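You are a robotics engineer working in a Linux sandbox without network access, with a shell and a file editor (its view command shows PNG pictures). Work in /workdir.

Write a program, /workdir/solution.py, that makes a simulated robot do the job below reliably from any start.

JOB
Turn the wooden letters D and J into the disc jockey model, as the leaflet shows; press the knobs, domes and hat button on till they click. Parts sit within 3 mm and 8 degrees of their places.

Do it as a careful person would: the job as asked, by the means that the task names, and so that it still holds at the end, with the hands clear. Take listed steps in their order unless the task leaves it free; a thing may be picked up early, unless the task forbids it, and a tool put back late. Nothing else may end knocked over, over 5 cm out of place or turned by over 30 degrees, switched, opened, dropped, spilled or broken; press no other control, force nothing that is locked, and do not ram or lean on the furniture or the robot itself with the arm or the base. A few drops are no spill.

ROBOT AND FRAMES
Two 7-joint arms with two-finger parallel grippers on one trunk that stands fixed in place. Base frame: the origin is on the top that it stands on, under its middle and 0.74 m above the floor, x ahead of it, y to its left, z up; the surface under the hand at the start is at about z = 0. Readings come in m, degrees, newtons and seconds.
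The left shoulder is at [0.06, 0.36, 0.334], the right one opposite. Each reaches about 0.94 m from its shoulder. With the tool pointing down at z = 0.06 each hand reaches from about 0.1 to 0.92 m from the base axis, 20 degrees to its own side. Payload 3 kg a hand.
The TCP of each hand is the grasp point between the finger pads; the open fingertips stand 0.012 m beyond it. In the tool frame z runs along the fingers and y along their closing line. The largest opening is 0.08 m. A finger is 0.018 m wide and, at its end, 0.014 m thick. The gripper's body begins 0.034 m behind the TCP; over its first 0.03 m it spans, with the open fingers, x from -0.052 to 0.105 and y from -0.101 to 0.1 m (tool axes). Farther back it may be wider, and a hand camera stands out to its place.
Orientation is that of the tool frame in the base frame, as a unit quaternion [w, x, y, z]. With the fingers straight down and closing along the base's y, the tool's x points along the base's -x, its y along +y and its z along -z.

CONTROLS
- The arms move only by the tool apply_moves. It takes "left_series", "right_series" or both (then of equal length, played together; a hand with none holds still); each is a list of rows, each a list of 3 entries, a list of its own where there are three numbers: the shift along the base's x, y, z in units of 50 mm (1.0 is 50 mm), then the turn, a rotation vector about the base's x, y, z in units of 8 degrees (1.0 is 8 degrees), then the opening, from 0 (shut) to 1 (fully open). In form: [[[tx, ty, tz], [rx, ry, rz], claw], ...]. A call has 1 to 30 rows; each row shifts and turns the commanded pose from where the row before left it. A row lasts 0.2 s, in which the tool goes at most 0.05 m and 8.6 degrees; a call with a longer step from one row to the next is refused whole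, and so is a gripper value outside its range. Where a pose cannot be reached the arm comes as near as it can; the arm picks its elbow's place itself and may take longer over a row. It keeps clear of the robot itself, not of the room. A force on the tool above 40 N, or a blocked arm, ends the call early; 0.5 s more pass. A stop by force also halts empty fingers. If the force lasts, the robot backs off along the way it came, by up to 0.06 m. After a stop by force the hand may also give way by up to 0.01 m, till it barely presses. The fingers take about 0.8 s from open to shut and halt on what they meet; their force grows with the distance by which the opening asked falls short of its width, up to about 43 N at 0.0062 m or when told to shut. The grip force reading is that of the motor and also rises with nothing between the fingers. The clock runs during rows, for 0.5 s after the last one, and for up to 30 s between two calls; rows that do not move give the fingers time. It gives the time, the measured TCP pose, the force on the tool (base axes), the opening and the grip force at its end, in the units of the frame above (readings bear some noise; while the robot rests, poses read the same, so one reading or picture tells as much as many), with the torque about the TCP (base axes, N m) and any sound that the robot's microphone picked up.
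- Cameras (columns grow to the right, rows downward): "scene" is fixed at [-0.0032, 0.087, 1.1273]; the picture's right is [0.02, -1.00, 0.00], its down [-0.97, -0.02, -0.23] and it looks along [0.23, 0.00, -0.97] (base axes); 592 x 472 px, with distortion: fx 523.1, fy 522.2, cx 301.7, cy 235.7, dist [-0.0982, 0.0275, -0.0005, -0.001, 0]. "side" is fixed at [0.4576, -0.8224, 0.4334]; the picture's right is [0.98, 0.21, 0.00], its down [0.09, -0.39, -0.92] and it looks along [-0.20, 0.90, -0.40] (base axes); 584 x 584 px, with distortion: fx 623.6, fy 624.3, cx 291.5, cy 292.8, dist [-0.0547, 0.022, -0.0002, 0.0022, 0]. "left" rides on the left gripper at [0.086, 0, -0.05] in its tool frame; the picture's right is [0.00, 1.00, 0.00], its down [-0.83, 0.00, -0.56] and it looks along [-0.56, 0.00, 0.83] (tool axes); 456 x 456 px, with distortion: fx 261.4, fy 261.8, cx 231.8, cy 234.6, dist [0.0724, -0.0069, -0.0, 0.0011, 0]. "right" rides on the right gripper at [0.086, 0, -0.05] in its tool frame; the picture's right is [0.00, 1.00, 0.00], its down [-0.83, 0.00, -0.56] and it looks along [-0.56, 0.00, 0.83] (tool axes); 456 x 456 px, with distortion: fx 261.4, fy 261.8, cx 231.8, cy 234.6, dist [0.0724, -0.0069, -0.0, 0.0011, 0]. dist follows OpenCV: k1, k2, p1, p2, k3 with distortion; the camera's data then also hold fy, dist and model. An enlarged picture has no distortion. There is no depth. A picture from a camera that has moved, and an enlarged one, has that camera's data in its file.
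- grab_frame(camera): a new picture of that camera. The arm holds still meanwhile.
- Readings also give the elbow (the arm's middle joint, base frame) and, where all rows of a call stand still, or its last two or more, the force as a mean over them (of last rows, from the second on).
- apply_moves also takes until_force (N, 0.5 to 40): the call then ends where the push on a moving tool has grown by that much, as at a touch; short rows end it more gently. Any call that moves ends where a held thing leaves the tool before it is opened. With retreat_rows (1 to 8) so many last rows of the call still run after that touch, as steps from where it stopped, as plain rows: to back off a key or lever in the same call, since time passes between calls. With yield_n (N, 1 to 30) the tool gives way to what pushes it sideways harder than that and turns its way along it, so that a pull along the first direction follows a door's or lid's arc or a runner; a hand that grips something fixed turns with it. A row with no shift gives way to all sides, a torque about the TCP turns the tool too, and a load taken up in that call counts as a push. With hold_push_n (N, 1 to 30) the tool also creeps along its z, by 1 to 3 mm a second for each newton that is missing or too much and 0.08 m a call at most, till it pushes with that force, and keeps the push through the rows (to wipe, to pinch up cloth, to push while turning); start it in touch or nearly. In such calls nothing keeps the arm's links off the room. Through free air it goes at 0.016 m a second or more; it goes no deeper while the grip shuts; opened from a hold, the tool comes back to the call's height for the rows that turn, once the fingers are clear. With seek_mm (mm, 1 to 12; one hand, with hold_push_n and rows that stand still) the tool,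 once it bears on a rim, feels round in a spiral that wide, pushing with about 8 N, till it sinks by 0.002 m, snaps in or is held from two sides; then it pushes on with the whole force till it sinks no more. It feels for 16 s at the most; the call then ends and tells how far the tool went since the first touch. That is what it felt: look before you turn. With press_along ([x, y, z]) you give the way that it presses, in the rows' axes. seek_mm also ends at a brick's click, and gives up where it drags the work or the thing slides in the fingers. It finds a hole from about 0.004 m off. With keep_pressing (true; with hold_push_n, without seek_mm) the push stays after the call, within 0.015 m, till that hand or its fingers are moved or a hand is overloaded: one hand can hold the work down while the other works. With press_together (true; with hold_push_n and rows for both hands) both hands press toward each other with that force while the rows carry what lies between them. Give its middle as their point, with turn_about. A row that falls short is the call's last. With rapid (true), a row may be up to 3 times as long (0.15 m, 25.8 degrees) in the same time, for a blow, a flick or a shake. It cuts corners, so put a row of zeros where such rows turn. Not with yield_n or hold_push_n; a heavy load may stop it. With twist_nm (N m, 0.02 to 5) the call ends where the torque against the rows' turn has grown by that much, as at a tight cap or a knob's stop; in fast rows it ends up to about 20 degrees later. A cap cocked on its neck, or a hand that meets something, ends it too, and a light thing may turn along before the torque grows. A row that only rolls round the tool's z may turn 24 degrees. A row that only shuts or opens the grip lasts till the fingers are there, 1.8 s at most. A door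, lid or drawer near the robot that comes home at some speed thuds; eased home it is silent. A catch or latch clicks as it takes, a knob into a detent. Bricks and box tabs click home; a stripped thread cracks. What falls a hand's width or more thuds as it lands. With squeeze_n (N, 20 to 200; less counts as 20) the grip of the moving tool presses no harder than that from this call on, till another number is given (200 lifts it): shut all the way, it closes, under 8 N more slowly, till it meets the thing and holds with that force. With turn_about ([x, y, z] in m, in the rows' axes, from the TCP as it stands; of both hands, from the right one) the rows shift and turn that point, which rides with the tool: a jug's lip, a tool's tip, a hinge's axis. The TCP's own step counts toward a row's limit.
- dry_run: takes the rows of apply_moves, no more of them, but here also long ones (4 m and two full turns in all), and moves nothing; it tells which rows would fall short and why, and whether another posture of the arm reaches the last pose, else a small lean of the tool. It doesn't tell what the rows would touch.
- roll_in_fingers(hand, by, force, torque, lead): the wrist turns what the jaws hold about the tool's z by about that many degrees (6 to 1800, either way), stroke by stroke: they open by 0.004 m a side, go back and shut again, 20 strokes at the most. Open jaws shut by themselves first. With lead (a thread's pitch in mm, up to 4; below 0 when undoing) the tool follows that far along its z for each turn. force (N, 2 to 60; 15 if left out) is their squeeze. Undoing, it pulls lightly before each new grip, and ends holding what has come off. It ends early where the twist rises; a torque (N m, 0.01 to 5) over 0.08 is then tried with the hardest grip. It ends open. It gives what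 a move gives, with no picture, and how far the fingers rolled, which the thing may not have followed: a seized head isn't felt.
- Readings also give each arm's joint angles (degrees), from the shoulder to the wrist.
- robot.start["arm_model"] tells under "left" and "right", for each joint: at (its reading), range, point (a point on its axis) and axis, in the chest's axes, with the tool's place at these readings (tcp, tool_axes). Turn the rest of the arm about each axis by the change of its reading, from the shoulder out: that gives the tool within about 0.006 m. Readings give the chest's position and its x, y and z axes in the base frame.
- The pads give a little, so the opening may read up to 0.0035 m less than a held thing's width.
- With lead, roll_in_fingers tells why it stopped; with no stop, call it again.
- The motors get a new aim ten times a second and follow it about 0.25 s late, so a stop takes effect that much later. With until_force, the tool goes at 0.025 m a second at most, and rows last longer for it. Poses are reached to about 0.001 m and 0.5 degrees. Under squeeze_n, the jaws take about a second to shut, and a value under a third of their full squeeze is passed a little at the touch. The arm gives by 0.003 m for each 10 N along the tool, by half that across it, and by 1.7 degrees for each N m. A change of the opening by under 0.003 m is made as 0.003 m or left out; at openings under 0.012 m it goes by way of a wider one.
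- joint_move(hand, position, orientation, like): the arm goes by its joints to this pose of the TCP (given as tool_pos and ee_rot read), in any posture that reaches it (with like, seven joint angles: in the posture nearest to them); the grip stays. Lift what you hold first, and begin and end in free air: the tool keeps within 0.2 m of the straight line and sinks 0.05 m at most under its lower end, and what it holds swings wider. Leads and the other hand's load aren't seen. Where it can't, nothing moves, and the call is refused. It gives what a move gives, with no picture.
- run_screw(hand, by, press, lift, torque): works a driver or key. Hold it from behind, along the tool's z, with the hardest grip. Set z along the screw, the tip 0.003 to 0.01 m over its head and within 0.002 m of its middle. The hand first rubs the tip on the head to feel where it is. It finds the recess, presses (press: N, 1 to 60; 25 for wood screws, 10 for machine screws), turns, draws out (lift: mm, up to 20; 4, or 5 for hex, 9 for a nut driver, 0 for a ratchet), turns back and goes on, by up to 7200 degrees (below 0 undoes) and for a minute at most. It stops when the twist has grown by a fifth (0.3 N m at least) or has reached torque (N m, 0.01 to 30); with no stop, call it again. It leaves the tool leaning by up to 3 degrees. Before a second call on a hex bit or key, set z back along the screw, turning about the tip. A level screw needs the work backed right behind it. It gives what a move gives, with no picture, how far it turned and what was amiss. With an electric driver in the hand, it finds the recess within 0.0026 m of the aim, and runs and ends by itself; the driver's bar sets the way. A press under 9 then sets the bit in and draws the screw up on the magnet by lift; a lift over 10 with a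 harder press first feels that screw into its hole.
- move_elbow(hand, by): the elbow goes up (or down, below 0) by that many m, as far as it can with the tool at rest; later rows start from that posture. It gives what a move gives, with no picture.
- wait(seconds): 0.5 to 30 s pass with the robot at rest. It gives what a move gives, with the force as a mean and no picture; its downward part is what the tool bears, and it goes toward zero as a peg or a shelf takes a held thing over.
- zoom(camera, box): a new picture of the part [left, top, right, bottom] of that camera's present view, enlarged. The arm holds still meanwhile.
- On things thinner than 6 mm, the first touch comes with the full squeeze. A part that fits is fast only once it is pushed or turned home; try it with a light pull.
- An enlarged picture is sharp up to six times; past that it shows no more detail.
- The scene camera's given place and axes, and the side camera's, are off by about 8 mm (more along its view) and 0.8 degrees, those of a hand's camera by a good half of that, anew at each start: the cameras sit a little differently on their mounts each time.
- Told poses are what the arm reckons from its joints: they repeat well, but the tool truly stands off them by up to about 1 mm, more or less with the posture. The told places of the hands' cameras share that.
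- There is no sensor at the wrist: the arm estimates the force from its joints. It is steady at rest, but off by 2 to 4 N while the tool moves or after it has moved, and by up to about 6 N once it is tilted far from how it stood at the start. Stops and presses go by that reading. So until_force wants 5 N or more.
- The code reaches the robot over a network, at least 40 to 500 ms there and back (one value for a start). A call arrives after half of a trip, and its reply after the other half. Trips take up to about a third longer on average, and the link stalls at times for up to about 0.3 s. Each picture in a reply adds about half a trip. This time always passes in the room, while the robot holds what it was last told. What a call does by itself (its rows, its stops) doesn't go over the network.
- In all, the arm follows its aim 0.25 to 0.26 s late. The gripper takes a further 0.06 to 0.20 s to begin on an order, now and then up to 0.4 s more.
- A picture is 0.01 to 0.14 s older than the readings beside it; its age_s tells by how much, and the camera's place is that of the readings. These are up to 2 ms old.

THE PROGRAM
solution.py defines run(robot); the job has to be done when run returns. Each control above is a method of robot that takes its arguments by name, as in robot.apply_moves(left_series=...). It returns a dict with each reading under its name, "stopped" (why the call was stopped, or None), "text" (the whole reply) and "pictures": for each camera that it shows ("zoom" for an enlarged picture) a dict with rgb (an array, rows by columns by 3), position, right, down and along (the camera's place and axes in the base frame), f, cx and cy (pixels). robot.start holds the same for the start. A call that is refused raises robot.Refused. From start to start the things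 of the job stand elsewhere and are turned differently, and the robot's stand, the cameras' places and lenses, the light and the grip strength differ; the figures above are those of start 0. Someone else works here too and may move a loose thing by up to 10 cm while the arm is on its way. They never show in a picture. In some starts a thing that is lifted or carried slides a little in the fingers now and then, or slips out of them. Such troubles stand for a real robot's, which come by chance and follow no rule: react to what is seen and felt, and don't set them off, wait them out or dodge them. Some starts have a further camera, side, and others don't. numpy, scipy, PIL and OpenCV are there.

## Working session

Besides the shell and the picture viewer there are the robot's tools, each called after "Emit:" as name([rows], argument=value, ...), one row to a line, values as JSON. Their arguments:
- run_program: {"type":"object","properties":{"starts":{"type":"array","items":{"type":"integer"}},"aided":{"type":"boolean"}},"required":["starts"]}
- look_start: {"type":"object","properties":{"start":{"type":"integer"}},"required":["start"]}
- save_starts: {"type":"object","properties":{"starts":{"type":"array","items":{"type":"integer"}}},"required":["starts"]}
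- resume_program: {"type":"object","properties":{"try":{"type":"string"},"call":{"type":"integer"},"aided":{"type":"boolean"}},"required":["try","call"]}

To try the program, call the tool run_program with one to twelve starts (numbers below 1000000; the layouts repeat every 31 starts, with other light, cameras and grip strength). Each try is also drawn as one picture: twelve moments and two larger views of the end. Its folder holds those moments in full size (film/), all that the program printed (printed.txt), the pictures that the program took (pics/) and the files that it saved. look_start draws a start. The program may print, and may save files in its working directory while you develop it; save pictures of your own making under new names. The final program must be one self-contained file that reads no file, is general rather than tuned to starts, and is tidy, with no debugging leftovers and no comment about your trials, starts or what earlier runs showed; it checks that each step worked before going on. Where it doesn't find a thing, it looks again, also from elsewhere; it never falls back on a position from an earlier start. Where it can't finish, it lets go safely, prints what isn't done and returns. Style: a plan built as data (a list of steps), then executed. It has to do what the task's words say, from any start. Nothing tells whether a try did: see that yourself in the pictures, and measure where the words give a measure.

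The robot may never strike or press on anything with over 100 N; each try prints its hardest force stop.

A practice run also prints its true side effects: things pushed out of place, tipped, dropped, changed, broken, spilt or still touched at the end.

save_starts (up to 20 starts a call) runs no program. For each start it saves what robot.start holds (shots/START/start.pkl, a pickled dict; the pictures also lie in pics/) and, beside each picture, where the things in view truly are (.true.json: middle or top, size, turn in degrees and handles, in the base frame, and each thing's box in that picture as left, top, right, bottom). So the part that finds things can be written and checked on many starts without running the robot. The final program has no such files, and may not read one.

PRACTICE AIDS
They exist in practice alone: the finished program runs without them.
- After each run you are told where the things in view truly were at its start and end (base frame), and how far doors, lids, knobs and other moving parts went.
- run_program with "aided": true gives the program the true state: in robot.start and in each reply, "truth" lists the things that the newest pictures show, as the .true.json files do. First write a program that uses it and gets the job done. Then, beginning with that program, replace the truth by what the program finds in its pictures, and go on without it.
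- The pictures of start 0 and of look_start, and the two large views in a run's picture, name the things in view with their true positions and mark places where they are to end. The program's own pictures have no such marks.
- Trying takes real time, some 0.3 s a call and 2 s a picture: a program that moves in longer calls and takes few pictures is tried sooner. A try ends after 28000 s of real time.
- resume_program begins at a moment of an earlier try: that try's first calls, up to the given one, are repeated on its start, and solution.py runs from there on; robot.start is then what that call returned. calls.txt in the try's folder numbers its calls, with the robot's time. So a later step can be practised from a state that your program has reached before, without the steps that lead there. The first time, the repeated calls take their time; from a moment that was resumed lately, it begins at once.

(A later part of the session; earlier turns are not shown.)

```bash
cd /workdir && wc -l src/*.py
```

```text
   115 src/10_geometry.py
    50 src/15_colours.py
   168 src/20_shapes.py
   200 src/25_kit.py
   124 src/30_arm.py
   182 src/35_space.py
   211 src/40_edges.py
    90 src/45_fit.py
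    87 src/55_room.py
    85 src/57_hull.py
   162 src/58_search.py
   301 src/60_hand.py
   250 src/65_reach.py
   408 src/70_cell.py
    41 src/75_plan.py
   292 src/78_moves.py
   226 src/80_work.py
   129 src/90_run.py
  3121 total
```

```bash
cd /workdir && cat src/90_run.py src/80_work.py
```

```text
# ----------------------------------------------------------------------------
# Carrying out the plan
# ----------------------------------------------------------------------------

ATTEMPTS = (16, 24)  # for each step, in the first pass over the plan and by the end of the second


def prepare(cell):
    """Finds the table, how the hands' cameras sit, the stage and the parts."""
    if not cell.hands[-1].calibrated:
        cell.first_look()
        for hand in cell.hands:
            hand.calibrate()
    views = cell.survey()
    cell.find_furniture(views)
    if not cell.model:
        raise NoWay('the stage was not found')
    cell.identify(views, cell.table_middle, TABLE[1] / 2)
    if cell.missing():
        cell.review_table()


def clear_up(cell):
    """Brings the hands into free air, and looks again wherever something has gone wrong."""
    for hand in cell.hands:
        hand.back_out()
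    if not cell.model:
        prepare(cell)
    while cell.doubts:
        cell.review(cell.doubts.pop())


def deliver(cell, hand, step):
    """Fits a hand's load in its place if that can be done as it is held; else puts it down."""
    lane = None
    if step and hand.load.kind is step.kind and hand.misfits < 2 and not hand.load_in_doubt:
        lane = lane_to(hand, final_target(cell, step))
    if lane:
        fit_on(cell, hand, step, lane)
    else:
        set_down(cell, hand, lane_aside(hand))


def carry_out(cell, move, step):
    """Pushes a part, or takes it and leaves it at its target."""
    if move.lanes[0].slide.any():
        nudge(cell, move)
        return
    take(cell, move)
    if not move.target.final and move.part.kind is step.kind:
        cell.stops[step] += 1
    lane = not move.target.final and not move.hand.load_in_doubt and lane_to(move.hand, move.target)
    if lane:
        set_down(cell, move.hand, lane)
    else:
        deliver(cell, move.hand, step)


def advance(cell, step):
    """Does the next thing that a step calls for. A part that has fallen on the stage is taken before its twin."""
    holding, parts = [hand for hand in cell.hands if hand.load], [part for part in cell.loose if part.kind is step.kind]
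    if holding:
        deliver(cell, holding[0], step)
    elif cell.placed(step):
        press_home(cell, step)
    elif parts:
        fallen = [part for part in parts if cell.floor_under(part.centre) > 10 * MM]
        carry_out(cell, plan_rescue(cell, step) or plan_fetch(cell, step, fallen or parts), step)
    else:
        cell.review_table()


def attempt(cell, name, action, *arguments):
    """Tries an action; notes what went wrong, if anything, so that the next attempt goes another way."""
    try:
        clear_up(cell)
        action(cell, *arguments)
        return True
    except Exception as trouble:
        say('TROUBLE', name, repr(trouble), '' if isinstance(trouble, Setback) else traceback.format_exc())  #D
        print(f'{name}: {trouble}')
        cell.note_setback(look_again=not isinstance(trouble, NoWay))
        return False


def work_on(cell, step):
    """Advances a step, unless a new look has shown that it is done or that an earlier one isn't."""
    if step is cell.next_step():
        advance(cell, step)


def assemble(cell):
    """Works through the plan, always on the first step that is open; looks the model over at the end."""
    for cell.patience in ATTEMPTS:
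        for _ in range(3):
            while step := cell.next_step():
                say('==', step.name, cell.attempts[step])  #D
                attempt(cell, step.name, work_on, step)
                cell.attempts[step] += 1
                if cell.done(step):
                    cell.forget_setbacks()
                    checkpoint(cell, 's%d' % PLAN.index(step))  #D
            if attempt(cell, 'inspection', Cell.inspect) and not cell.next_step():
                break
        if all(map(cell.done, PLAN)):
            return


def finish(cell):
    """Puts down what is still held, and takes the hands out of the way."""
    for hand in cell.hands:
        if hand.load:
            deliver(cell, hand, None)
    for hand in cell.hands:
        hand.park()


def run(robot):
    cell = resumed(robot) or Cell(robot)  #D
    cell = Cell(robot)  #F
    if any(attempt(cell, 'finding the things', clear_up) for _ in range(4)):
        checkpoint(cell, 'stock')  #D
        assemble(cell)
        any(attempt(cell, 'finishing', finish) for _ in range(4))
    undone = [step.name for step in PLAN if not cell.done(step)]
    print('Not done: ' + ', '.join(undone) if undone else 'The disc jockey model is complete.')
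    say('END', undone, 'rss', __import__('resource').getrusage(0).ru_maxrss // 1024)  #D


# ----------------------------------------------------------------------------
# Taking a part, and leaving it
# ----------------------------------------------------------------------------

TOUCH_FORCE, GENTLE_FORCE, FIRM_FORCE, CLICK_FORCE = 5, 9, 18, 31
STIFFNESS = 3200  # of the arm, in N/m
HOME = 0.0025     # a push that ends within this of its goal has got there


class Watch:
    """Follows a group of bodies through the pictures of one approach."""

    def __init__(self, cell, name, bodies, prior, pivot):
        self.cell, self.name, self.bodies, self.prior, self.pivot = cell, name, bodies, prior, pivot
        self.views, self.motion = [], np.eye(4)

    def add(self, view):
        self.views.append(view)
        bodies = [body.moved(self.motion) for body in self.bodies]
        fit = fit_edges([(view, bodies) for view in self.views], self.cell.near(self.pivot, without=self.bodies), self.prior,
                        WIDE_REACHES if len(self.views) < 3 else WIDE_REACHES[1:], 300, pivot=carry(self.motion, self.pivot))
        self.motion = fit.motion @ self.motion
        say('   watch', diff(frame(pos=self.pivot), self.motion @ frame(pos=self.pivot)), 'share %.2f last %.2f of %.0f' % (fit.share, fit.last_share, fit.support[-1, 1]), 'sd', (np.sqrt(np.diag(fit.covariance))[:3] / MM).round(2))  #D
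        keep(view, [body.moved(self.motion) for body in self.bodies], self.cell.near(self.pivot, without=self.bodies))  #D
        if fit.refutes(self.cell.least_share):
            raise Setback(f'the {self.name} is not where it was')


def without_spin(part, motion):
    """The part after a motion, but not spun about its axis if it is round."""
    moved = part.moved(motion)
    if part.kind.turns == ROUND:
        moved.pose[:3, :3] = rot_onto(part.pose[:3, 2], moved.pose[:3, 2]) @ part.pose[:3, :3]
    return moved


def see_load(hand, around=np.zeros((0, 3))):
    """Takes a picture of the load and of some points, and finds how it sits in the fingers: as gripped, or slid."""
    view = hand.zoom_on(np.vstack([hand.load.moved(hand.pose).cloud, around]), 0.02 if len(around) else 0.012)
    view.riders.pop()
    gripped, pivot = hand.gripped.moved(view.tool), view.tool[:3, 3]

    def fitted(part, shift, angle, reaches):
        fit = fit_edges([(view, [part])], (), spread(shift, angle, view.tool), reaches, 300, 0.05, pivot=pivot)
        return fit, without_spin(part, fit.motion)

    def slid(part):
        return fitted(part, (5, 0.4, 5), (5, 15, 5), (9, 6) + WIDE_REACHES)

    firm, loose = fitted(gripped, (0.6, 0.3, 0.6), (1, 2.5, 1), (2.5,) + FINE_REACHES), slid(gripped)
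    fit, part = loose if loose[0].share > firm[0].share + 0.1 else firm
    if fit.refutes(0.75):
        motions = hand.cell.rng.normal(0, [5 * MM, 0, 5 * MM, 10 * DEG, 40 * DEG, 10 * DEG], (24, 6))
        starts = view.tool @ nudged(np.eye(4), motions, np.zeros(3)) @ hand.gripped.pose
        best = max((slid(Body(part.kind, pose)) for pose in starts), key=lambda option: option[0].evidence)
        fit, part = best if best[0].evidence > max(1.25 * fit.evidence, 15) else (fit, part)
    view.riders.append(part)
    hand.load = part.moved(inverse(view.tool))
    say('   load', diff(hand.gripped.pose, hand.load.pose), 'firm %.2f slid %.2f got %.2f of %.0f' % (firm[0].share, loose[0].share, fit.share, fit.support[0, 1]))  #D
    keep(view, [part], [])  #D
    if not alike(part.kind, hand.load.pose, hand.gripped.pose, 2 * MM, 4 * DEG):
        hand.gripped = hand.load
    hand.load_in_doubt = fit.refutes(hand.cell.least_share)
    return view


def close_in(cell, move):
    """Brings a hand to a part, picture by picture, and strikes it off the loose ones; gives it as last seen."""
    hand, lane = move.hand, move.lanes[0]
    say('nudge' if lane.slide.any() else 'take', desc(move.part), hand.side, 'cost %.2f' % move.cost, 'w %.0f' % (lane.width / MM), 'lean', *('%.0f' % (np.arccos(np.clip(-l.pose[2, 2], -1, 1)) / DEG) for l in move.lanes), (lane.slide / MM).round() if lane.slide.any() else '' if move.target.final else 'aside')  #D
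    hand.grip(lane.width + SLACK)
    hand.enter(lane)
    cell.loose.remove(move.part)
    part = lane.part
    watch = Watch(cell, 'part', [part], spread((4, 4, 1.5), (2, 2, 6)), part.centre)
    for distance in (STANDOFF, 0, None):
        watch.add(hand.zoom_on(part.cloud, 0.012))
        part = flattened(without_spin(lane.part, watch.motion))
        if distance is not None:
            if not lane.allows(part.pose @ lane.grasp):
                cell.loose.append(part)
                raise NoWay('the part lies otherwise than planned for')
            hand.creep(backed(part.pose @ lane.grasp, distance))
    return part


def take(cell, move):
    """Picks up a part and lifts it into free air. If that fails, the part is left to be found anew."""
    hand, lane, part = move.hand, move.lanes[0], close_in(cell, move)
    hand.grip(0)
    miss = inverse(hand.pose) @ part.pose @ lane.grasp
    say('   miss', diff(np.eye(4), miss), 'width %.1f force %.0f' % (hand.opening / MM, hand.reading('grip_force')), hand.reading('contact_force'))  #D
    if not -PAD_GIVE < hand.opening - lane.width < 2 * MM:
        hand.grip(lane.width + SLACK)
        raise Setback('the fingers did not close on the part')
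    kept = frame(turn(1, vector_of(miss[:3, :3])[1]), miss[:3, 3] * [1, 0, 1])
    hand.load = hand.gripped = Body(part.kind, kept @ inverse(lane.grasp))
    hand.load_width, hand.misfits = lane.width, 0
    hand.trail = [shifted(hand.pose, lane.ways[1][-1][:3, 3] - lane.pose[:3, 3])]
    hand.glide(shifted(hand.pose, 6 * MM * UP), 0.02)
    hand.back_out()
    see_load(hand)


def let_go(hand, lane):
    """Opens the fingers and draws them back; gives the part as it was left."""
    part, hand.load = hand.load.moved(hand.pose), None
    hand.grip(lane.width + SLACK)
    offset = hand.pose[:3, 3] - lane.pose[:3, 3]
    hand.trail = [frame(hand.pose[:3, :3], lane.ways[1][-1][:3, 3] + offset)]
    hand.glide(backed(hand.pose), 0.03)
    return part


def push(hand, goal, force):
    """Pushes down to a pose until a force has built up, and eases off; gives how far short of the pose it ended."""
    aim = shifted(goal, -(force / STIFFNESS + MM) * UP)
    stopped = hand.glide(aim, 0.012, until_force=force)
    reached = hand.pose
    say('   push %d' % force, bool(stopped), diff(goal, reached), hand.reading('contact_force'), sounds(hand.cell))  #D
    if not stopped:
        hand.play(hand.rows(reached[:3, 3] - aim[:3, 3], np.zeros(3), 2))
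    return reached[2, 3] - goal[2, 3]


def footing(cell, step):
    """The stage and the parts on which a step's part stands, directly or not."""
    names = set(step.after)
    for earlier in PLAN[::-1]:
        if earlier.name in names:
            names.update(earlier.after)
    return [body for body in cell.model if body.step is None or body.step.name in names]


def line_up(cell, hand, step, lane):
    """Brings the load to just over its peg, picture by picture; gives the tool's pose with the part home."""
    hand.enter(lane)
    seat, depth = lane.part.pose, step.depth * MM
    watch = Watch(cell, 'model', footing(cell, step), spread((3, 3, 1.5), (0.3, 0.3, 1.5)), seat[:3, 3])
    for height in (18 * MM, 5 * MM, 1 * MM):
        watch.add(see_load(hand, carry(seat, np.outer([0, depth], Z))))
        seat = level(watch.motion, watch.pivot) @ lane.part.pose
        goal = seat @ inverse(hand.load.pose)
        if hand.load_in_doubt:
            raise NoWay('it is not clear how the part sits in the fingers')
        if not lane.allows(goal):
            break
        if hand.pose[2, 3] > goal[2, 3] + depth + height:
            hand.creep(shifted(goal, (depth + height) * UP))
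    cell.move_model(watch.motion, watch.pivot)
    if not lane.allows(goal):
        raise NoWay('the part or the model has shifted')
    return goal


def fit_on(cell, hand, step, lane):
    """Pushes the load home on its peg, no harder than it takes, lets go and looks at it."""
    goal, snaps = line_up(cell, hand, step, lane), cell.snaps
    hand.trail.append(hand.pose)
    hand.misfits += 1
    short = push(hand, goal, GENTLE_FORCE)
    if short > HOME or (step.clicks and cell.snaps == snaps):
        short = push(hand, shifted(hand.pose, (goal[2, 3] - hand.pose[2, 3]) * UP), FIRM_FORCE)
    on_peg = step.depth * MM - HOME if step.clicks else HOME
    if short > on_peg:
        hand.play(hand.rows(np.zeros(3), np.zeros(3), 3), hold_push_n=12, press_along=[0, 0, -1], seek_mm=3)
        short = hand.pose[2, 3] - goal[2, 3]
        say('   seek', diff(goal, hand.pose), sounds(cell))  #D
    if short > on_peg:
        raise Setback('the part does not go home')
    let_go(hand, lane)
    cell.model.append(step.body(cell.model[0]))
    cell.clicked[step] = cell.snaps > snaps
    view = hand.zoom_on(cell.model[-1].cloud, 0.02)
    hand.back_out()
    if not cell.verify(cell.model[-1], [view]):
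        raise Setback('the part does not sit as it should')


def press_home(cell, step):
    """Presses on a part with the shut fingertips until it clicks."""
    part, snaps = cell.placed(step), cell.snaps
    move = plan_press(cell, part)
    hand, lane = move.hand, move.lanes[0]
    hand.grip(0)
    hand.enter(lane)
    watch = Watch(cell, 'model', footing(cell, step), spread((3, 3, 1.5), (0.3, 0.3, 1.5)), part.centre)
    watch.add(hand.zoom_on(part.cloud, 0.04))
    above = level(watch.motion, watch.pivot) @ lane.pose
    hand.creep(backed(above))
    hand.creep(above)
    hand.trail.append(hand.pose)
    for force in (CLICK_FORCE, CLICK_FORCE + 6):
        if cell.snaps == snaps:
            short = push(hand, shifted(above, -HOVER * UP), force)
    cell.clicked[step] = cell.snaps > snaps or abs(short) < HOME
    hand.back_out()
    if not cell.clicked[step]:
        raise Setback('the part does not click')


def nudge(cell, move):
    """Pushes a part over the table with a fingertip; it is then to be found anew."""
    hand, lane, part = move.hand, move.lanes[0], close_in(cell, move)
    hand.glide(shifted(hand.pose, lane.slide), 0.025, until_force=GUARD_FORCE)
    say('   nudged', diff(lane.pose, hand.pose), hand.reading('contact_force'), sounds(cell))  #D
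    eased = shifted(hand.pose, -3 * MM * unit(lane.slide))
    hand.trail = [shifted(eased, (lane.ways[1][-1][2, 3] - eased[2, 3]) * UP), eased]
    hand.shunned.append(lane.pose)
    cell.cast_doubt(part.centre + lane.slide)
    hand.back_out()


def set_down(cell, hand, lane):
    """Lowers the load onto a free spot until it touches and lets go; it is then to be found anew."""
    hand.enter(lane)
    see_load(hand)
    goal = lane.part.pose @ inverse(hand.load.pose)
    goal = goal if lane.allows(goal) and not hand.load_in_doubt else lane.pose
    hand.trail.append(hand.pose)
    if not hand.glide(shifted(goal, 0.012 * UP), 0.025, until_force=GUARD_FORCE):
        push(hand, goal, TOUCH_FORCE)
    cell.cast_doubt(let_go(hand, lane).centre)
    hand.back_out()
```

```bash
cd /workdir && cat src/70_cell.py src/75_plan.py
```

```text
# ----------------------------------------------------------------------------
# The robot in its room
# ----------------------------------------------------------------------------

LOOK_DIRECTIONS = np.array([turn(2, azimuth * DEG) @ turn(1, slant * DEG) @ UP for slant, azimuths in (
    (5, [0]), (28, range(0, 360, 45)), (48, range(15, 360, 30))) for azimuth in azimuths])
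IN_PLACE = (2.8 * MM, 7.5 * DEG)


def flattened(part):
    """The part laid exactly on the face on which it lies as near as can be seen; else as it is."""
    ups = part.kind.rests[:, 2, :3] @ part.pose[:3, :3].T
    up = ups[ups[:, 2].argmax()]
    if angle_between(up, UP) * part.shape.radius > 1.2 * MM:
        return part
    return part.moved(nudged(np.eye(4), np.r_[0, 0, 0, vector_of(rot_onto(up, UP))], part.centre))


class Cell:
    """The robot and what it knows of its surroundings."""

    def __init__(self, robot):
        self.robot, self.reply = robot, robot.start
        self.rng = np.random.default_rng(1)
        self.hands = [Hand(self, side) for side in ('left', 'right')]
        self.corner, self.doubt = None, 0.03
        self.mounts = [Body(TRUNK, np.eye(4))] + [Body(FOOT, frame(pos=hand.chain.shoulder * [1, 1, 0]))
                                                  for hand in self.hands]
        self.furniture = []  # the leaflet and the boards
        self.model = []      # the stage and the parts that stand on it
        self.loose = []      # the other parts, as far as they are found
        self.cloth = np.zeros((0, 3))
        self.active = self.hands[0]  # the hand that moved last
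        self.snaps = 0       # how many clicks were heard
        self.clicked = {}    # for each step, whether its part has clicked
        self.attempts, self.patience = Counter(), 0
        self.stops = Counter()  # for each step, how often its part was put down on the way
        self.vetted = []     # the loose parts that were checked for getting hemmed in by the model
        self.rescues = 0     # how many of them had to be moved early
        self.setbacks = 0    # since a step was last completed
        self.refusals = 0    # how many of them were lanes that an arm could not enter
        self.doubts = []     # places that need a new look

    def call(self, name, **arguments):
        reply = getattr(self.robot, name)(**arguments)
        self.reply = {**self.reply, **reply}
        self.snaps += any(line.startswith('heard') and ('snap' in line or 'click' in line)
                          for line in reply['text'].splitlines())
        return reply

    # -- keeping track of the work

    def placed(self, step):
        return next((body for body in self.model if body.step is step), None)

    def done(self, step):
        return bool(self.placed(step)) and (not step.clicks or self.clicked.get(step, False))

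    def next_step(self):
        names = {body.step.name for body in self.model[1:]}
        return next((step for step in PLAN if not self.done(step) and names.issuperset(step.after)
                     and self.attempts[step] < self.patience), None)

    def missing(self):
        """The kinds of the parts that are not known to be on the model, on the table or in a hand."""
        known = self.model[1:] + self.loose + [hand.load for hand in self.hands if hand.load]
        return list((Counter(step.kind for step in PLAN) - Counter(body.kind for body in known)).elements())

    def note_setback(self, look_again):
        self.setbacks += 1
        if self.active.lane:
            self.active.shunned.append(self.active.lane.pose)
        if look_again and self.model:
            self.cast_doubt(self.active.pose[:3, 3])

    def cast_doubt(self, point):
        self.doubts.append(np.r_[np.clip(point[:2], np.maximum(self.corner[:2] - TABLE, [0.1, -9]), self.corner[:2]), 0])

    def forget_setbacks(self):
        self.setbacks = self.refusals = 0
        for hand in self.hands:
            hand.lane, hand.shunned = None, []

    @property
    def whim(self):
        """How much chance has a say in a choice, so that a new attempt differs from the last."""
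        return min(0.1 * self.setbacks, 0.5)

    @property
    def berth(self):
        """How much further off the feet to plan, after the controller has turned a lane down."""
        return 4 * MM * (self.refusals % 3)

    @property
    def least_share(self):
        """How much of a thing's outline a picture has to show; less once it was looked for again and again."""
        return max(0.66 - 0.05 * self.setbacks, 0.4)

    # -- the lie of things

    @property
    def bodies(self):
        return self.mounts + self.furniture + self.model + self.loose

    @contextmanager
    def supposing(self, model, loose):
        actual, self.model, self.loose = (self.model, self.loose), model, loose
        try:
            yield
        finally:
            self.model, self.loose = actual

    def near(self, point, distance=0.2, without=()):
        return [body for body in self.bodies
                if body not in without and norm(body.centre - point) < body.shape.radius + distance]

    def space(self, hand, other_q=None, more=(), without=()):
        other = hand.other
        pose = other.pose if other_q is None else other.chain.tool(other_q)
        riding = other.riding_balls()
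        balls = np.vstack([other.balls(other_q), np.c_[carry(pose, riding[:, :3]), riding[:, 3]]])
        balls[:len(BALLS), 3] += 0.015 * (BALL_LINK > 2)
        balls = np.vstack([balls] + [arm.chain.keep_out + [0, 0, 0, self.berth] for arm in self.hands])
        bodies = [body for body in self.bodies if body not in without] + list(more)
        return Space(bodies, self.cloth, self.corner - self.doubt, balls)

    def floor_under(self, points):
        """The height of the table, a board or the stage under each point."""
        floor = np.zeros(points.shape[:-1])
        for body in self.furniture + self.model[:1]:
            corners = body.shape.corners[:8]
            over = box_distance(carry(inverse(body.pose), points)[..., :2], corners.min(0)[:2], corners.max(0)[:2]) < 0
            floor = np.maximum(floor, over * corners[:, 2].max())
        return floor

    def on_table(self, points, margin):
        inward = (self.corner - points)[..., :2]
        return np.all((inward > margin) & (inward < TABLE - margin), -1)

    def settled(self, part):
        """The pose of a part as it would lie: flat on a face and on its floor, if it is all but so."""
        pose = part.pose
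        if part.kind.turns == ROUND:
            pose = pose @ frame(turn(2, np.arctan2(pose[2, 0], -pose[2, 1])))
        part = flattened(Body(part.kind, pose))
        sinks = np.min(part.cloud[:, 2] - self.floor_under(part.cloud))
        return shifted(part.pose, -sinks * UP) if abs(sinks) < 2.5 * MM else part.pose

    def free_spots(self, part, count=3):
        """Places with a level floor and room round them, where a part can be put down; the best first."""
        spots = np.array(list(itertools.product(np.arange(0.16, self.corner[0] - 0.12, 0.02), np.arange(-0.5, 0.51, 0.02), [0])))
        ring = turn(2, np.arange(12) * 30 * DEG) @ X
        floors = self.floor_under(spots[:, None] + np.vstack([ring * part.shape.radius * share for share in (0.5, 1.2)]))
        spots = (spots + floors[:, :1] * UP)[(np.ptp(floors, axis=1) == 0) & self.on_table(spots, 0.14)]
        points = np.vstack([self.cloth] + [body.cloud for body in self.bodies if body is not part])
        room = cKDTree(points[points[:, 2] > 0.008, :2]).query(spots[:, :2])[0]
        merit = np.minimum(room, 0.12) - 0.3 * np.abs(spots[:, 0] - 0.38) - 0.08 * np.abs(spots[:, 1])
        merit = np.where(room > part.shape.radius + 0.02, merit + self.rng.normal(0, 0.1 * self.whim, len(merit)), -np.inf)
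        for _ in range(count):
            if np.isfinite(merit.max()):
                yield spots[merit.argmax()]
                merit[norm(spots - spots[merit.argmax()]) < 0.1] = -np.inf

    def move_model(self, motion, pivot):
        for body in self.model:
            body.move(level(motion, pivot))

    def hands_for(self, point):
        """The hands, the better placed first."""
        return sorted(self.hands, key=lambda hand: norm(hand.chain.shoulder - point) + 0.1 * hand.parked - bool(hand.load))

    # -- taking pictures

    def first_look(self):
        views = [View(self.call('zoom', camera=name, box=[0, 0, *picture['rgb'].shape[1::-1]])['pictures']['zoom'],
                      Camera()) for name, picture in self.robot.start['pictures'].items()]
        self.corner = find_corner(views)
        self.furniture = [Body(LEAFLET, frame(pos=self.corner + LEAFLET_FROM_CORNER))]

    def overview(self, hand, eye, target):
        """Pictures of the table from about a given place."""
        offsets = np.array([(0, 0, 0), (-0.06, 0, 0.03), (0, -0.07 * np.sign(eye[1]), 0), (0, 0, 0.08)])
        options = [camera_poses(target, [unit(eye + offset - target)], [norm(eye + offset - target)], (22, 32))[0]
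                   for offset in offsets]
        hand.other.park()
        if hand.go_to_any(np.concatenate(options), np.repeat([0, 0.6, 0.6, 0.8], len(options[0]))) is None:
            return []
        return hand.tiles(2)

    def survey(self):
        views, jitter = [], 0.04 * bool(self.model or self.setbacks)
        middle = self.corner[1] - TABLE[1] / 2
        for hand, side in zip(self.hands, (1, -1)):
            for x, y in ((0.2, 0.16), (0.46, 0.16), (0.5, 0.47), (0.26, 0.5)):
                eye = np.array([x, middle + side * y, 0.42]) + self.rng.uniform(-jitter, jitter, 3)
                views += self.overview(hand, eye, np.array([0.18 + 0.45 * x, eye[1] - 0.02 * side, 0]))
        return views

    def go_look(self, points, earlier, hands=None, without=(), distances=(0.19, 0.25)):
        """Brings a camera to where it sees points from another side than the earlier views; gives its hand, or None."""
        centre = (points.min(0) + points.max(0)) / 2
        others = self.near(centre, without=without)
        samples = points[spread_out(points, 12)] + 0.004 * UP
        costs = [4 * np.mean(nearest_depth(others, eye, samples - eye) < 0.97) for eye in centre + 0.22 * LOOK_DIRECTIONS]
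        for view in earlier:
            closeness = np.minimum(1, (0.25 / norm(view.eye - centre)) ** 2)
            costs += 3 * closeness * np.exp(-(angle_between(LOOK_DIRECTIONS, view.eye - centre) / (45 * DEG)) ** 2)
        poses, which, distance = camera_poses(centre, LOOK_DIRECTIONS, distances, (12, 28))
        high = carry(poses, np.vstack([box_corners(HAND_BOXES), 0.012 * Z + np.outer([1, -1], 0.055 * Y)]))
        high = high[..., 2].min(1) > TRAVEL_HEIGHT
        for hand in hands or self.hands_for(centre):
            hand.other.park()
            if hand.go_to_any(poses[high], (np.array(costs)[which] + 4 * distance)[high]) is not None:
                return hand

    def look(self, points, earlier, count, **options):
        """Up to count close pictures of points."""
        views = []
        for _ in range(count):
            hand = self.go_look(points, earlier + views, **options)
            if hand:
                views.append(hand.zoom_on(points, 0.022))
        return views

    # -- finding things

    def sights(self, views, points, without=()):
        """The views that show some of the points, read for paints."""
        views = [view for view in views if view.holds(view.project(points)[0]).mean() > 0.25]
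        sights = [Sight(view, self.near(points.mean(0), 0.3, without), self.corner) for view in views]
        return [sight for sight in sights if np.mean(sight.labels_at(points) != UNSEEN) > 0.25]

    def learn_from(self, body, views):
        """Improves the mount of each camera that has seen a body from three sides."""
        for hand in self.hands:
            own = [(view, [body]) for view in views if view.camera is hand.camera]
            if len(own) > 2:
                fit = fit_edges(own, self.near(body.centre, without=[body]), spread(3, 5), (2.5, 1.5, 0.8, 0.8),
                                wobble=1.0, blur=0.3, learn=True)
                if fit.share > 0.7:
                    hand.camera.correction, hand.camera.covariance = fit.lesson

    def examine(self, blob, views, keen):
        """The missing part that a blob is, if any; takes further views where it is in doubt."""
        sights = []
        for looks, most_rivalry in ((0, 0.8), (2, 0.9), (2, 0.93), (2, 1)):
            views += self.look(blob.points, [sight.view for sight in sights], looks)
            sights = self.sights(views, blob.points)
            blobs = find_blobs(sights, np.maximum(blob.points.min(0) - 0.008, [-9, -9, 0]), blob.points.max(0) + 0.008,
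                               0.0025)
            blob = next((new for new in blobs if new.colour == blob.colour), None)
            kinds = [kind for kind in dict.fromkeys(self.missing()) if blob and blob.may_be(kind)]
            if not kinds:
                return None
            findings = search(kinds, blob, sights, self.near(blob.centre), self.rng)
            if findings: say('   examine', desc(findings[0].body), 'views %d share %.2f colour %.2f rival %.2f' % (len(sights), findings[0].fit.share, findings[0].colour, rivalry(findings)))  #D
            if findings and findings[0].convincing and len(sights) > 2 and rivalry(findings) <= most_rivalry:
                break
            if not (findings and findings[0].fit.share > 0.55 or keen and most_rivalry < 0.93):
                return None
        if findings[0].plausible:
            self.learn_from(findings[0].body, [sight.view for sight in sights])
            return findings[0].body

    def identify(self, views, middle, reach):
        """Adds the missing parts that lie within reach of a place to the loose ones."""
        views, top = list(views), max(0.08, max(body.cloud[:, 2].max() for body in self.model) + 0.04)
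        low = np.maximum(middle - reach, [0, self.corner[1] - TABLE[1], 0])
        high = np.r_[np.minimum(middle + reach, self.corner)[:2], top]
        blobs = find_blobs([Sight(view, self.bodies, self.corner) for view in views], low, high, 0.004)
        cloths = [blob.points for blob in blobs if blob.volume > 0.0008 and blob.colour < WHITE]
        if cloths and not len(self.cloth):
            self.cloth = heaped(cloths[0])
        supports = cKDTree(np.vstack([body.cloud for body in self.model]))
        blobs = [blob for blob in blobs if blob.points[:, 2].min() < 0.05 or supports.query(blob.points)[0].min() < 0.015]
        blobs.sort(key=lambda blob: (blob.points[:, 2].min() > 0.02, blob.colour))
        for keen, blob in itertools.product((False, True), blobs):
            while any(map(blob.may_be, self.missing())) and (body := self.examine(blob, views, keen)):
                goals = [step.body(self.model[0]) for step in PLAN if step.kind is body.kind and not self.placed(step)]
                goals = [goal for goal in goals if alike(body.kind, body.pose, goal.pose, *IN_PLACE)]
                self.model += goals
                self.loose += [] if goals else [body]

    @property
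    def table_middle(self):
        return self.corner - np.r_[TABLE / 2, 0]

    def model_on(self, slab_pose, views):
        """The stage near a slab, turned as its pegs and what stands on them show, and how well it fits the views."""
        views = [view for view in views if view.holds(view.project(carry(slab_pose, STAGE.shape.cloud))[0]).mean() > 0.2]
        model, options = self.model or [Body(STAGE, np.eye(4))], [(0, None)]
        for half_turn, offset in itertools.product((0, np.pi) if views else (), 11 * MM * np.array([0 * X, X, -X, Y, -Y])):
            stage = Body(STAGE, slab_pose @ frame(turn(2, half_turn), offset))
            stage = stage.moved(fit_edges([(view, [stage]) for view in views], (), spread((8, 8, 0.3), (0.05, 0.05, 2)),
                                          (9, 6, 3, 1.5), 400, 0.5, 0.3).motion)
            parts = [part.moved(stage.pose @ inverse(model[0].pose)) for part in model[1:]]
            fit = fit_edges([(view, [Body(STAGE_PEGS, stage.pose)] + parts) for view in views], (),
                            spread((1, 1, 0.3), (0.05, 0.05, 0.3)), (2, 1), 200, 0.5, 0.3)
            options.append((fit.share, [stage] + parts))
        return max(options, key=lambda option: option[0])

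    def find_stage(self, views):
        slabs, options = [], []
        while len(slabs) < 4 and not any(share > 0.6 for share, _ in options):
            slabs.append(find_slab(views, STAGE, self.table_middle, 0.45, range(0, 180, 2), slabs, 0.05))
            options.append(self.model_on(slabs[-1].pose, views))
            say('   stage', desc(slabs[-1]), 'share %.2f' % options[-1][0])  #D
        share, model = max(options, key=lambda option: option[0])
        if share > 0.5:
            self.model, self.vetted = model, []

    def find_furniture(self, views):
        def refined(body, shift, angle, reaches):
            prior = spread((shift, shift, 0.1), (0.01, 0.01, angle))
            return body.moved(fit_edges([(view, [body]) for view in views], (), prior, reaches, 400, 0.5, 0.5).motion)

        self.corner, self.doubt = find_corner(views, self.corner, (0.04, 0.04)), 0.012
        leaflet = refined(Body(LEAFLET, frame(pos=self.corner + LEAFLET_FROM_CORNER)), 15, 3, (20, 12, 6, 3, 2))
        self.find_stage(views)
        left, right = (find_slab(views, BOARD, self.table_middle + side * 0.3 * Y, 0.25, range(-20, 21), self.model[:1], 0.19)
                       for side in (1, -1))
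        self.furniture = [leaflet, refined(left, 4, 1, (4, 3, 2)), Body(PEG_BOARD, refined(right, 4, 1, (4, 3, 2)).pose)]

    # -- looking again

    def verify(self, part, views):
        """Whether a part of the model sits in its place; takes further views where in doubt, and strikes it off if not."""
        views, others = list(views), self.near(part.centre, without=[part])
        for looks in (0, 2, 2):
            views += self.look(part.cloud, views, looks, without=[part])
            sights = self.sights(views, part.cloud, [part])
            if not sights:
                continue
            turned = look_alikes(part)[2:3] if part.kind.turns == 1 else []
            findings = [weigh(body, sights, others, spread((1.2, 1.2, 3), 4)) for body in [part] + turned]
            best = findings[0]
            say('   verify', part.step.name, diff(part.pose, best.body.pose), 'views %d share %.2f of %.0f colour %.2f rival %.2f' % (len(sights), best.fit.share, best.fit.support[:, 1].sum(), best.colour, rivalry(findings)))  #D
            keep(sights[-1].view, [best.body], others)  #D
            if (best.convincing and best.fit.evidence > 15 and rivalry(findings) < 0.9
                    and alike(part.kind, best.body.pose, part.pose, *IN_PLACE)):
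                return True
        if not sights or (best.plausible and rivalry(findings) < 1.1
                          and alike(part.kind, best.body.pose, part.pose, *np.multiply(IN_PLACE, 1.3))):
            return True
        self.model.remove(part)
        return False

    def model_fit(self, views):
        return fit_edges([(view, self.model) for view in views], self.loose, spread((5, 5, 1), (0.1, 0.1, 2)),
                         (8, 5, 3, 1.5, 0.8), 120, 0.6, 0.2)

    def check_model(self, views):
        """Follows the stage if it was moved, and checks the parts on it from the top down."""
        views = [view for view in views if view.holds(view.project(self.model[0].cloud)[0]).mean() > 0.1]
        fit = self.model_fit(views) if views else None
        if fit is None or fit.support[:, 1].sum() < 300:
            return
        say('   model', diff(self.model[0].pose, fit.motion @ self.model[0].pose), 'share %.2f of %.0f' % (fit.share, fit.support[:, 1].sum()))  #D
        if fit.share > 0.5:
            self.move_model(fit.motion, self.model[0].centre)
        else:
            views = self.look_over(self.model[0].centre, 0.25)
            self.find_stage(views)
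        for part in self.model[:0:-1]:
            if not any(part.step.name in other.step.after for other in self.model[1:]):
                self.verify(part, views)

    def check_loose(self, views):
        """Forgets the loose parts that the views don't show where they were."""
        for part in list(self.loose):
            sights = self.sights(views, part.cloud, [part])
            if len(sights) > 1:
                finding = weigh(part, sights, self.near(part.centre, without=[part]))
                if not (finding.plausible and alike(part.kind, finding.body.pose, part.pose, 4 * MM, 10 * DEG)):
                    say('   forget', desc(part), 'share %.2f colour %.2f' % (finding.fit.share, finding.colour), diff(part.pose, finding.body.pose))  #D
                    self.loose.remove(part)

    def look_over(self, place, reach):
        """Pictures from three sides of all that lies within reach of a place."""
        ring = place * [1, 1, 0] + turn(2, np.arange(12) * 30 * DEG) @ (reach * X) + 0.02 * UP
        return self.look(ring, [], 3, distances=(0.32, 0.38))

    def review(self, place):
        """Looks again at what lies round a place, and further afield if a part has gone."""
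        say('review', place.round(3))  #D
        views = self.look_over(place, 0.16)
        if self.model[0].shape.depth(carry(inverse(self.model[0].pose), place[None]))[0] < 0.06:
            self.check_model(views)
        self.check_loose(views)
        self.identify(views, place, 0.2)
        if self.missing():
            self.review_table()

    def review_table(self):
        say('review table', [KNAME[k] for k in self.missing()])  #D
        views = self.survey()
        self.check_model(views)
        self.check_loose(views)
        self.identify(views, self.table_middle, TABLE[1] / 2)

    def inspect(self):
        """Looks the whole model over, and for any part that has left it."""
        points, count = np.vstack([body.cloud for body in self.model]), len(self.model)
        self.check_model(self.look(points, [], 3, without=self.model, distances=(0.32, 0.38)))
        if len(self.model) < count:
            self.review(self.model[0].centre * [1, 1, 0])


# ----------------------------------------------------------------------------
# The plan, in the leaflet's order
# ----------------------------------------------------------------------------

@dataclass(eq=False)
class Step:
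    name: str
    kind: Kind
    seat: tuple          # where its socket's mouth comes to lie, in mm in the stage's frame
    depth: float         # how far the peg reaches into it, in mm
    after: tuple = ()    # the steps that it stands on
    clicks: bool = False

    def body(self, stage):
        return Body(self.kind, stage.pose @ frame(pos=np.array(self.seat) * MM), self)


PLAN = [
    Step('left desk leg', LEG, (-43, -42, 18), 11),
    Step('right desk leg', LEG, (43, -42, 18), 11),
    Step('desk top', DESK, (0, -42, 58), 21, ('left desk leg', 'right desk leg')),
    Step('left record', RECORD, (-43, -42, 68), 11, ('desk top',)),
    Step('right record', RECORD, (43, -42, 68), 11, ('desk top',)),
    Step('mixer', MIXER, (0, -42, 68), 7, ('desk top',)),
    Step('rear knob', KNOB, (0, -29, 82), 7, ('mixer',), clicks=True),
    Step('front knob', KNOB, (0, -55, 82), 7, ('mixer',), clicks=True),
    Step('trousers', TROUSERS, (0, 24, 18), 10.2),
    Step('shirt', SHIRT, (0, 24, 64), 10, ('trousers',)),
    Step('reaching arm', REACHING_ARM, (-27, 24, 88), 10, ('shirt',)),
    Step('raised arm', RAISED_ARM, (27, 24, 88), 10, ('shirt',)),
    Step('J head', HEAD, (0, 24, 103), 9, ('shirt',)),
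    Step('D hat', HAT, (0, 24, 157), 7, ('J head',)),
    Step('headphones', HEADPHONES, (0, 24, 191.6), 15.4, ('D hat',)),
    Step('hat button', BUTTON, (0, 24, 200.3), 7, ('headphones',), clicks=True),
    Step('left speaker', SPEAKER, (-96, 30, 18), 10.2),
    Step('right speaker', SPEAKER, (96, 30, 18), 10.2),
    Step('left dome', DOME, (-96, 30, 80), 8, ('left speaker',), clicks=True),
    Step('right dome', DOME, (96, 30, 80), 8, ('right speaker',), clicks=True),
]
```

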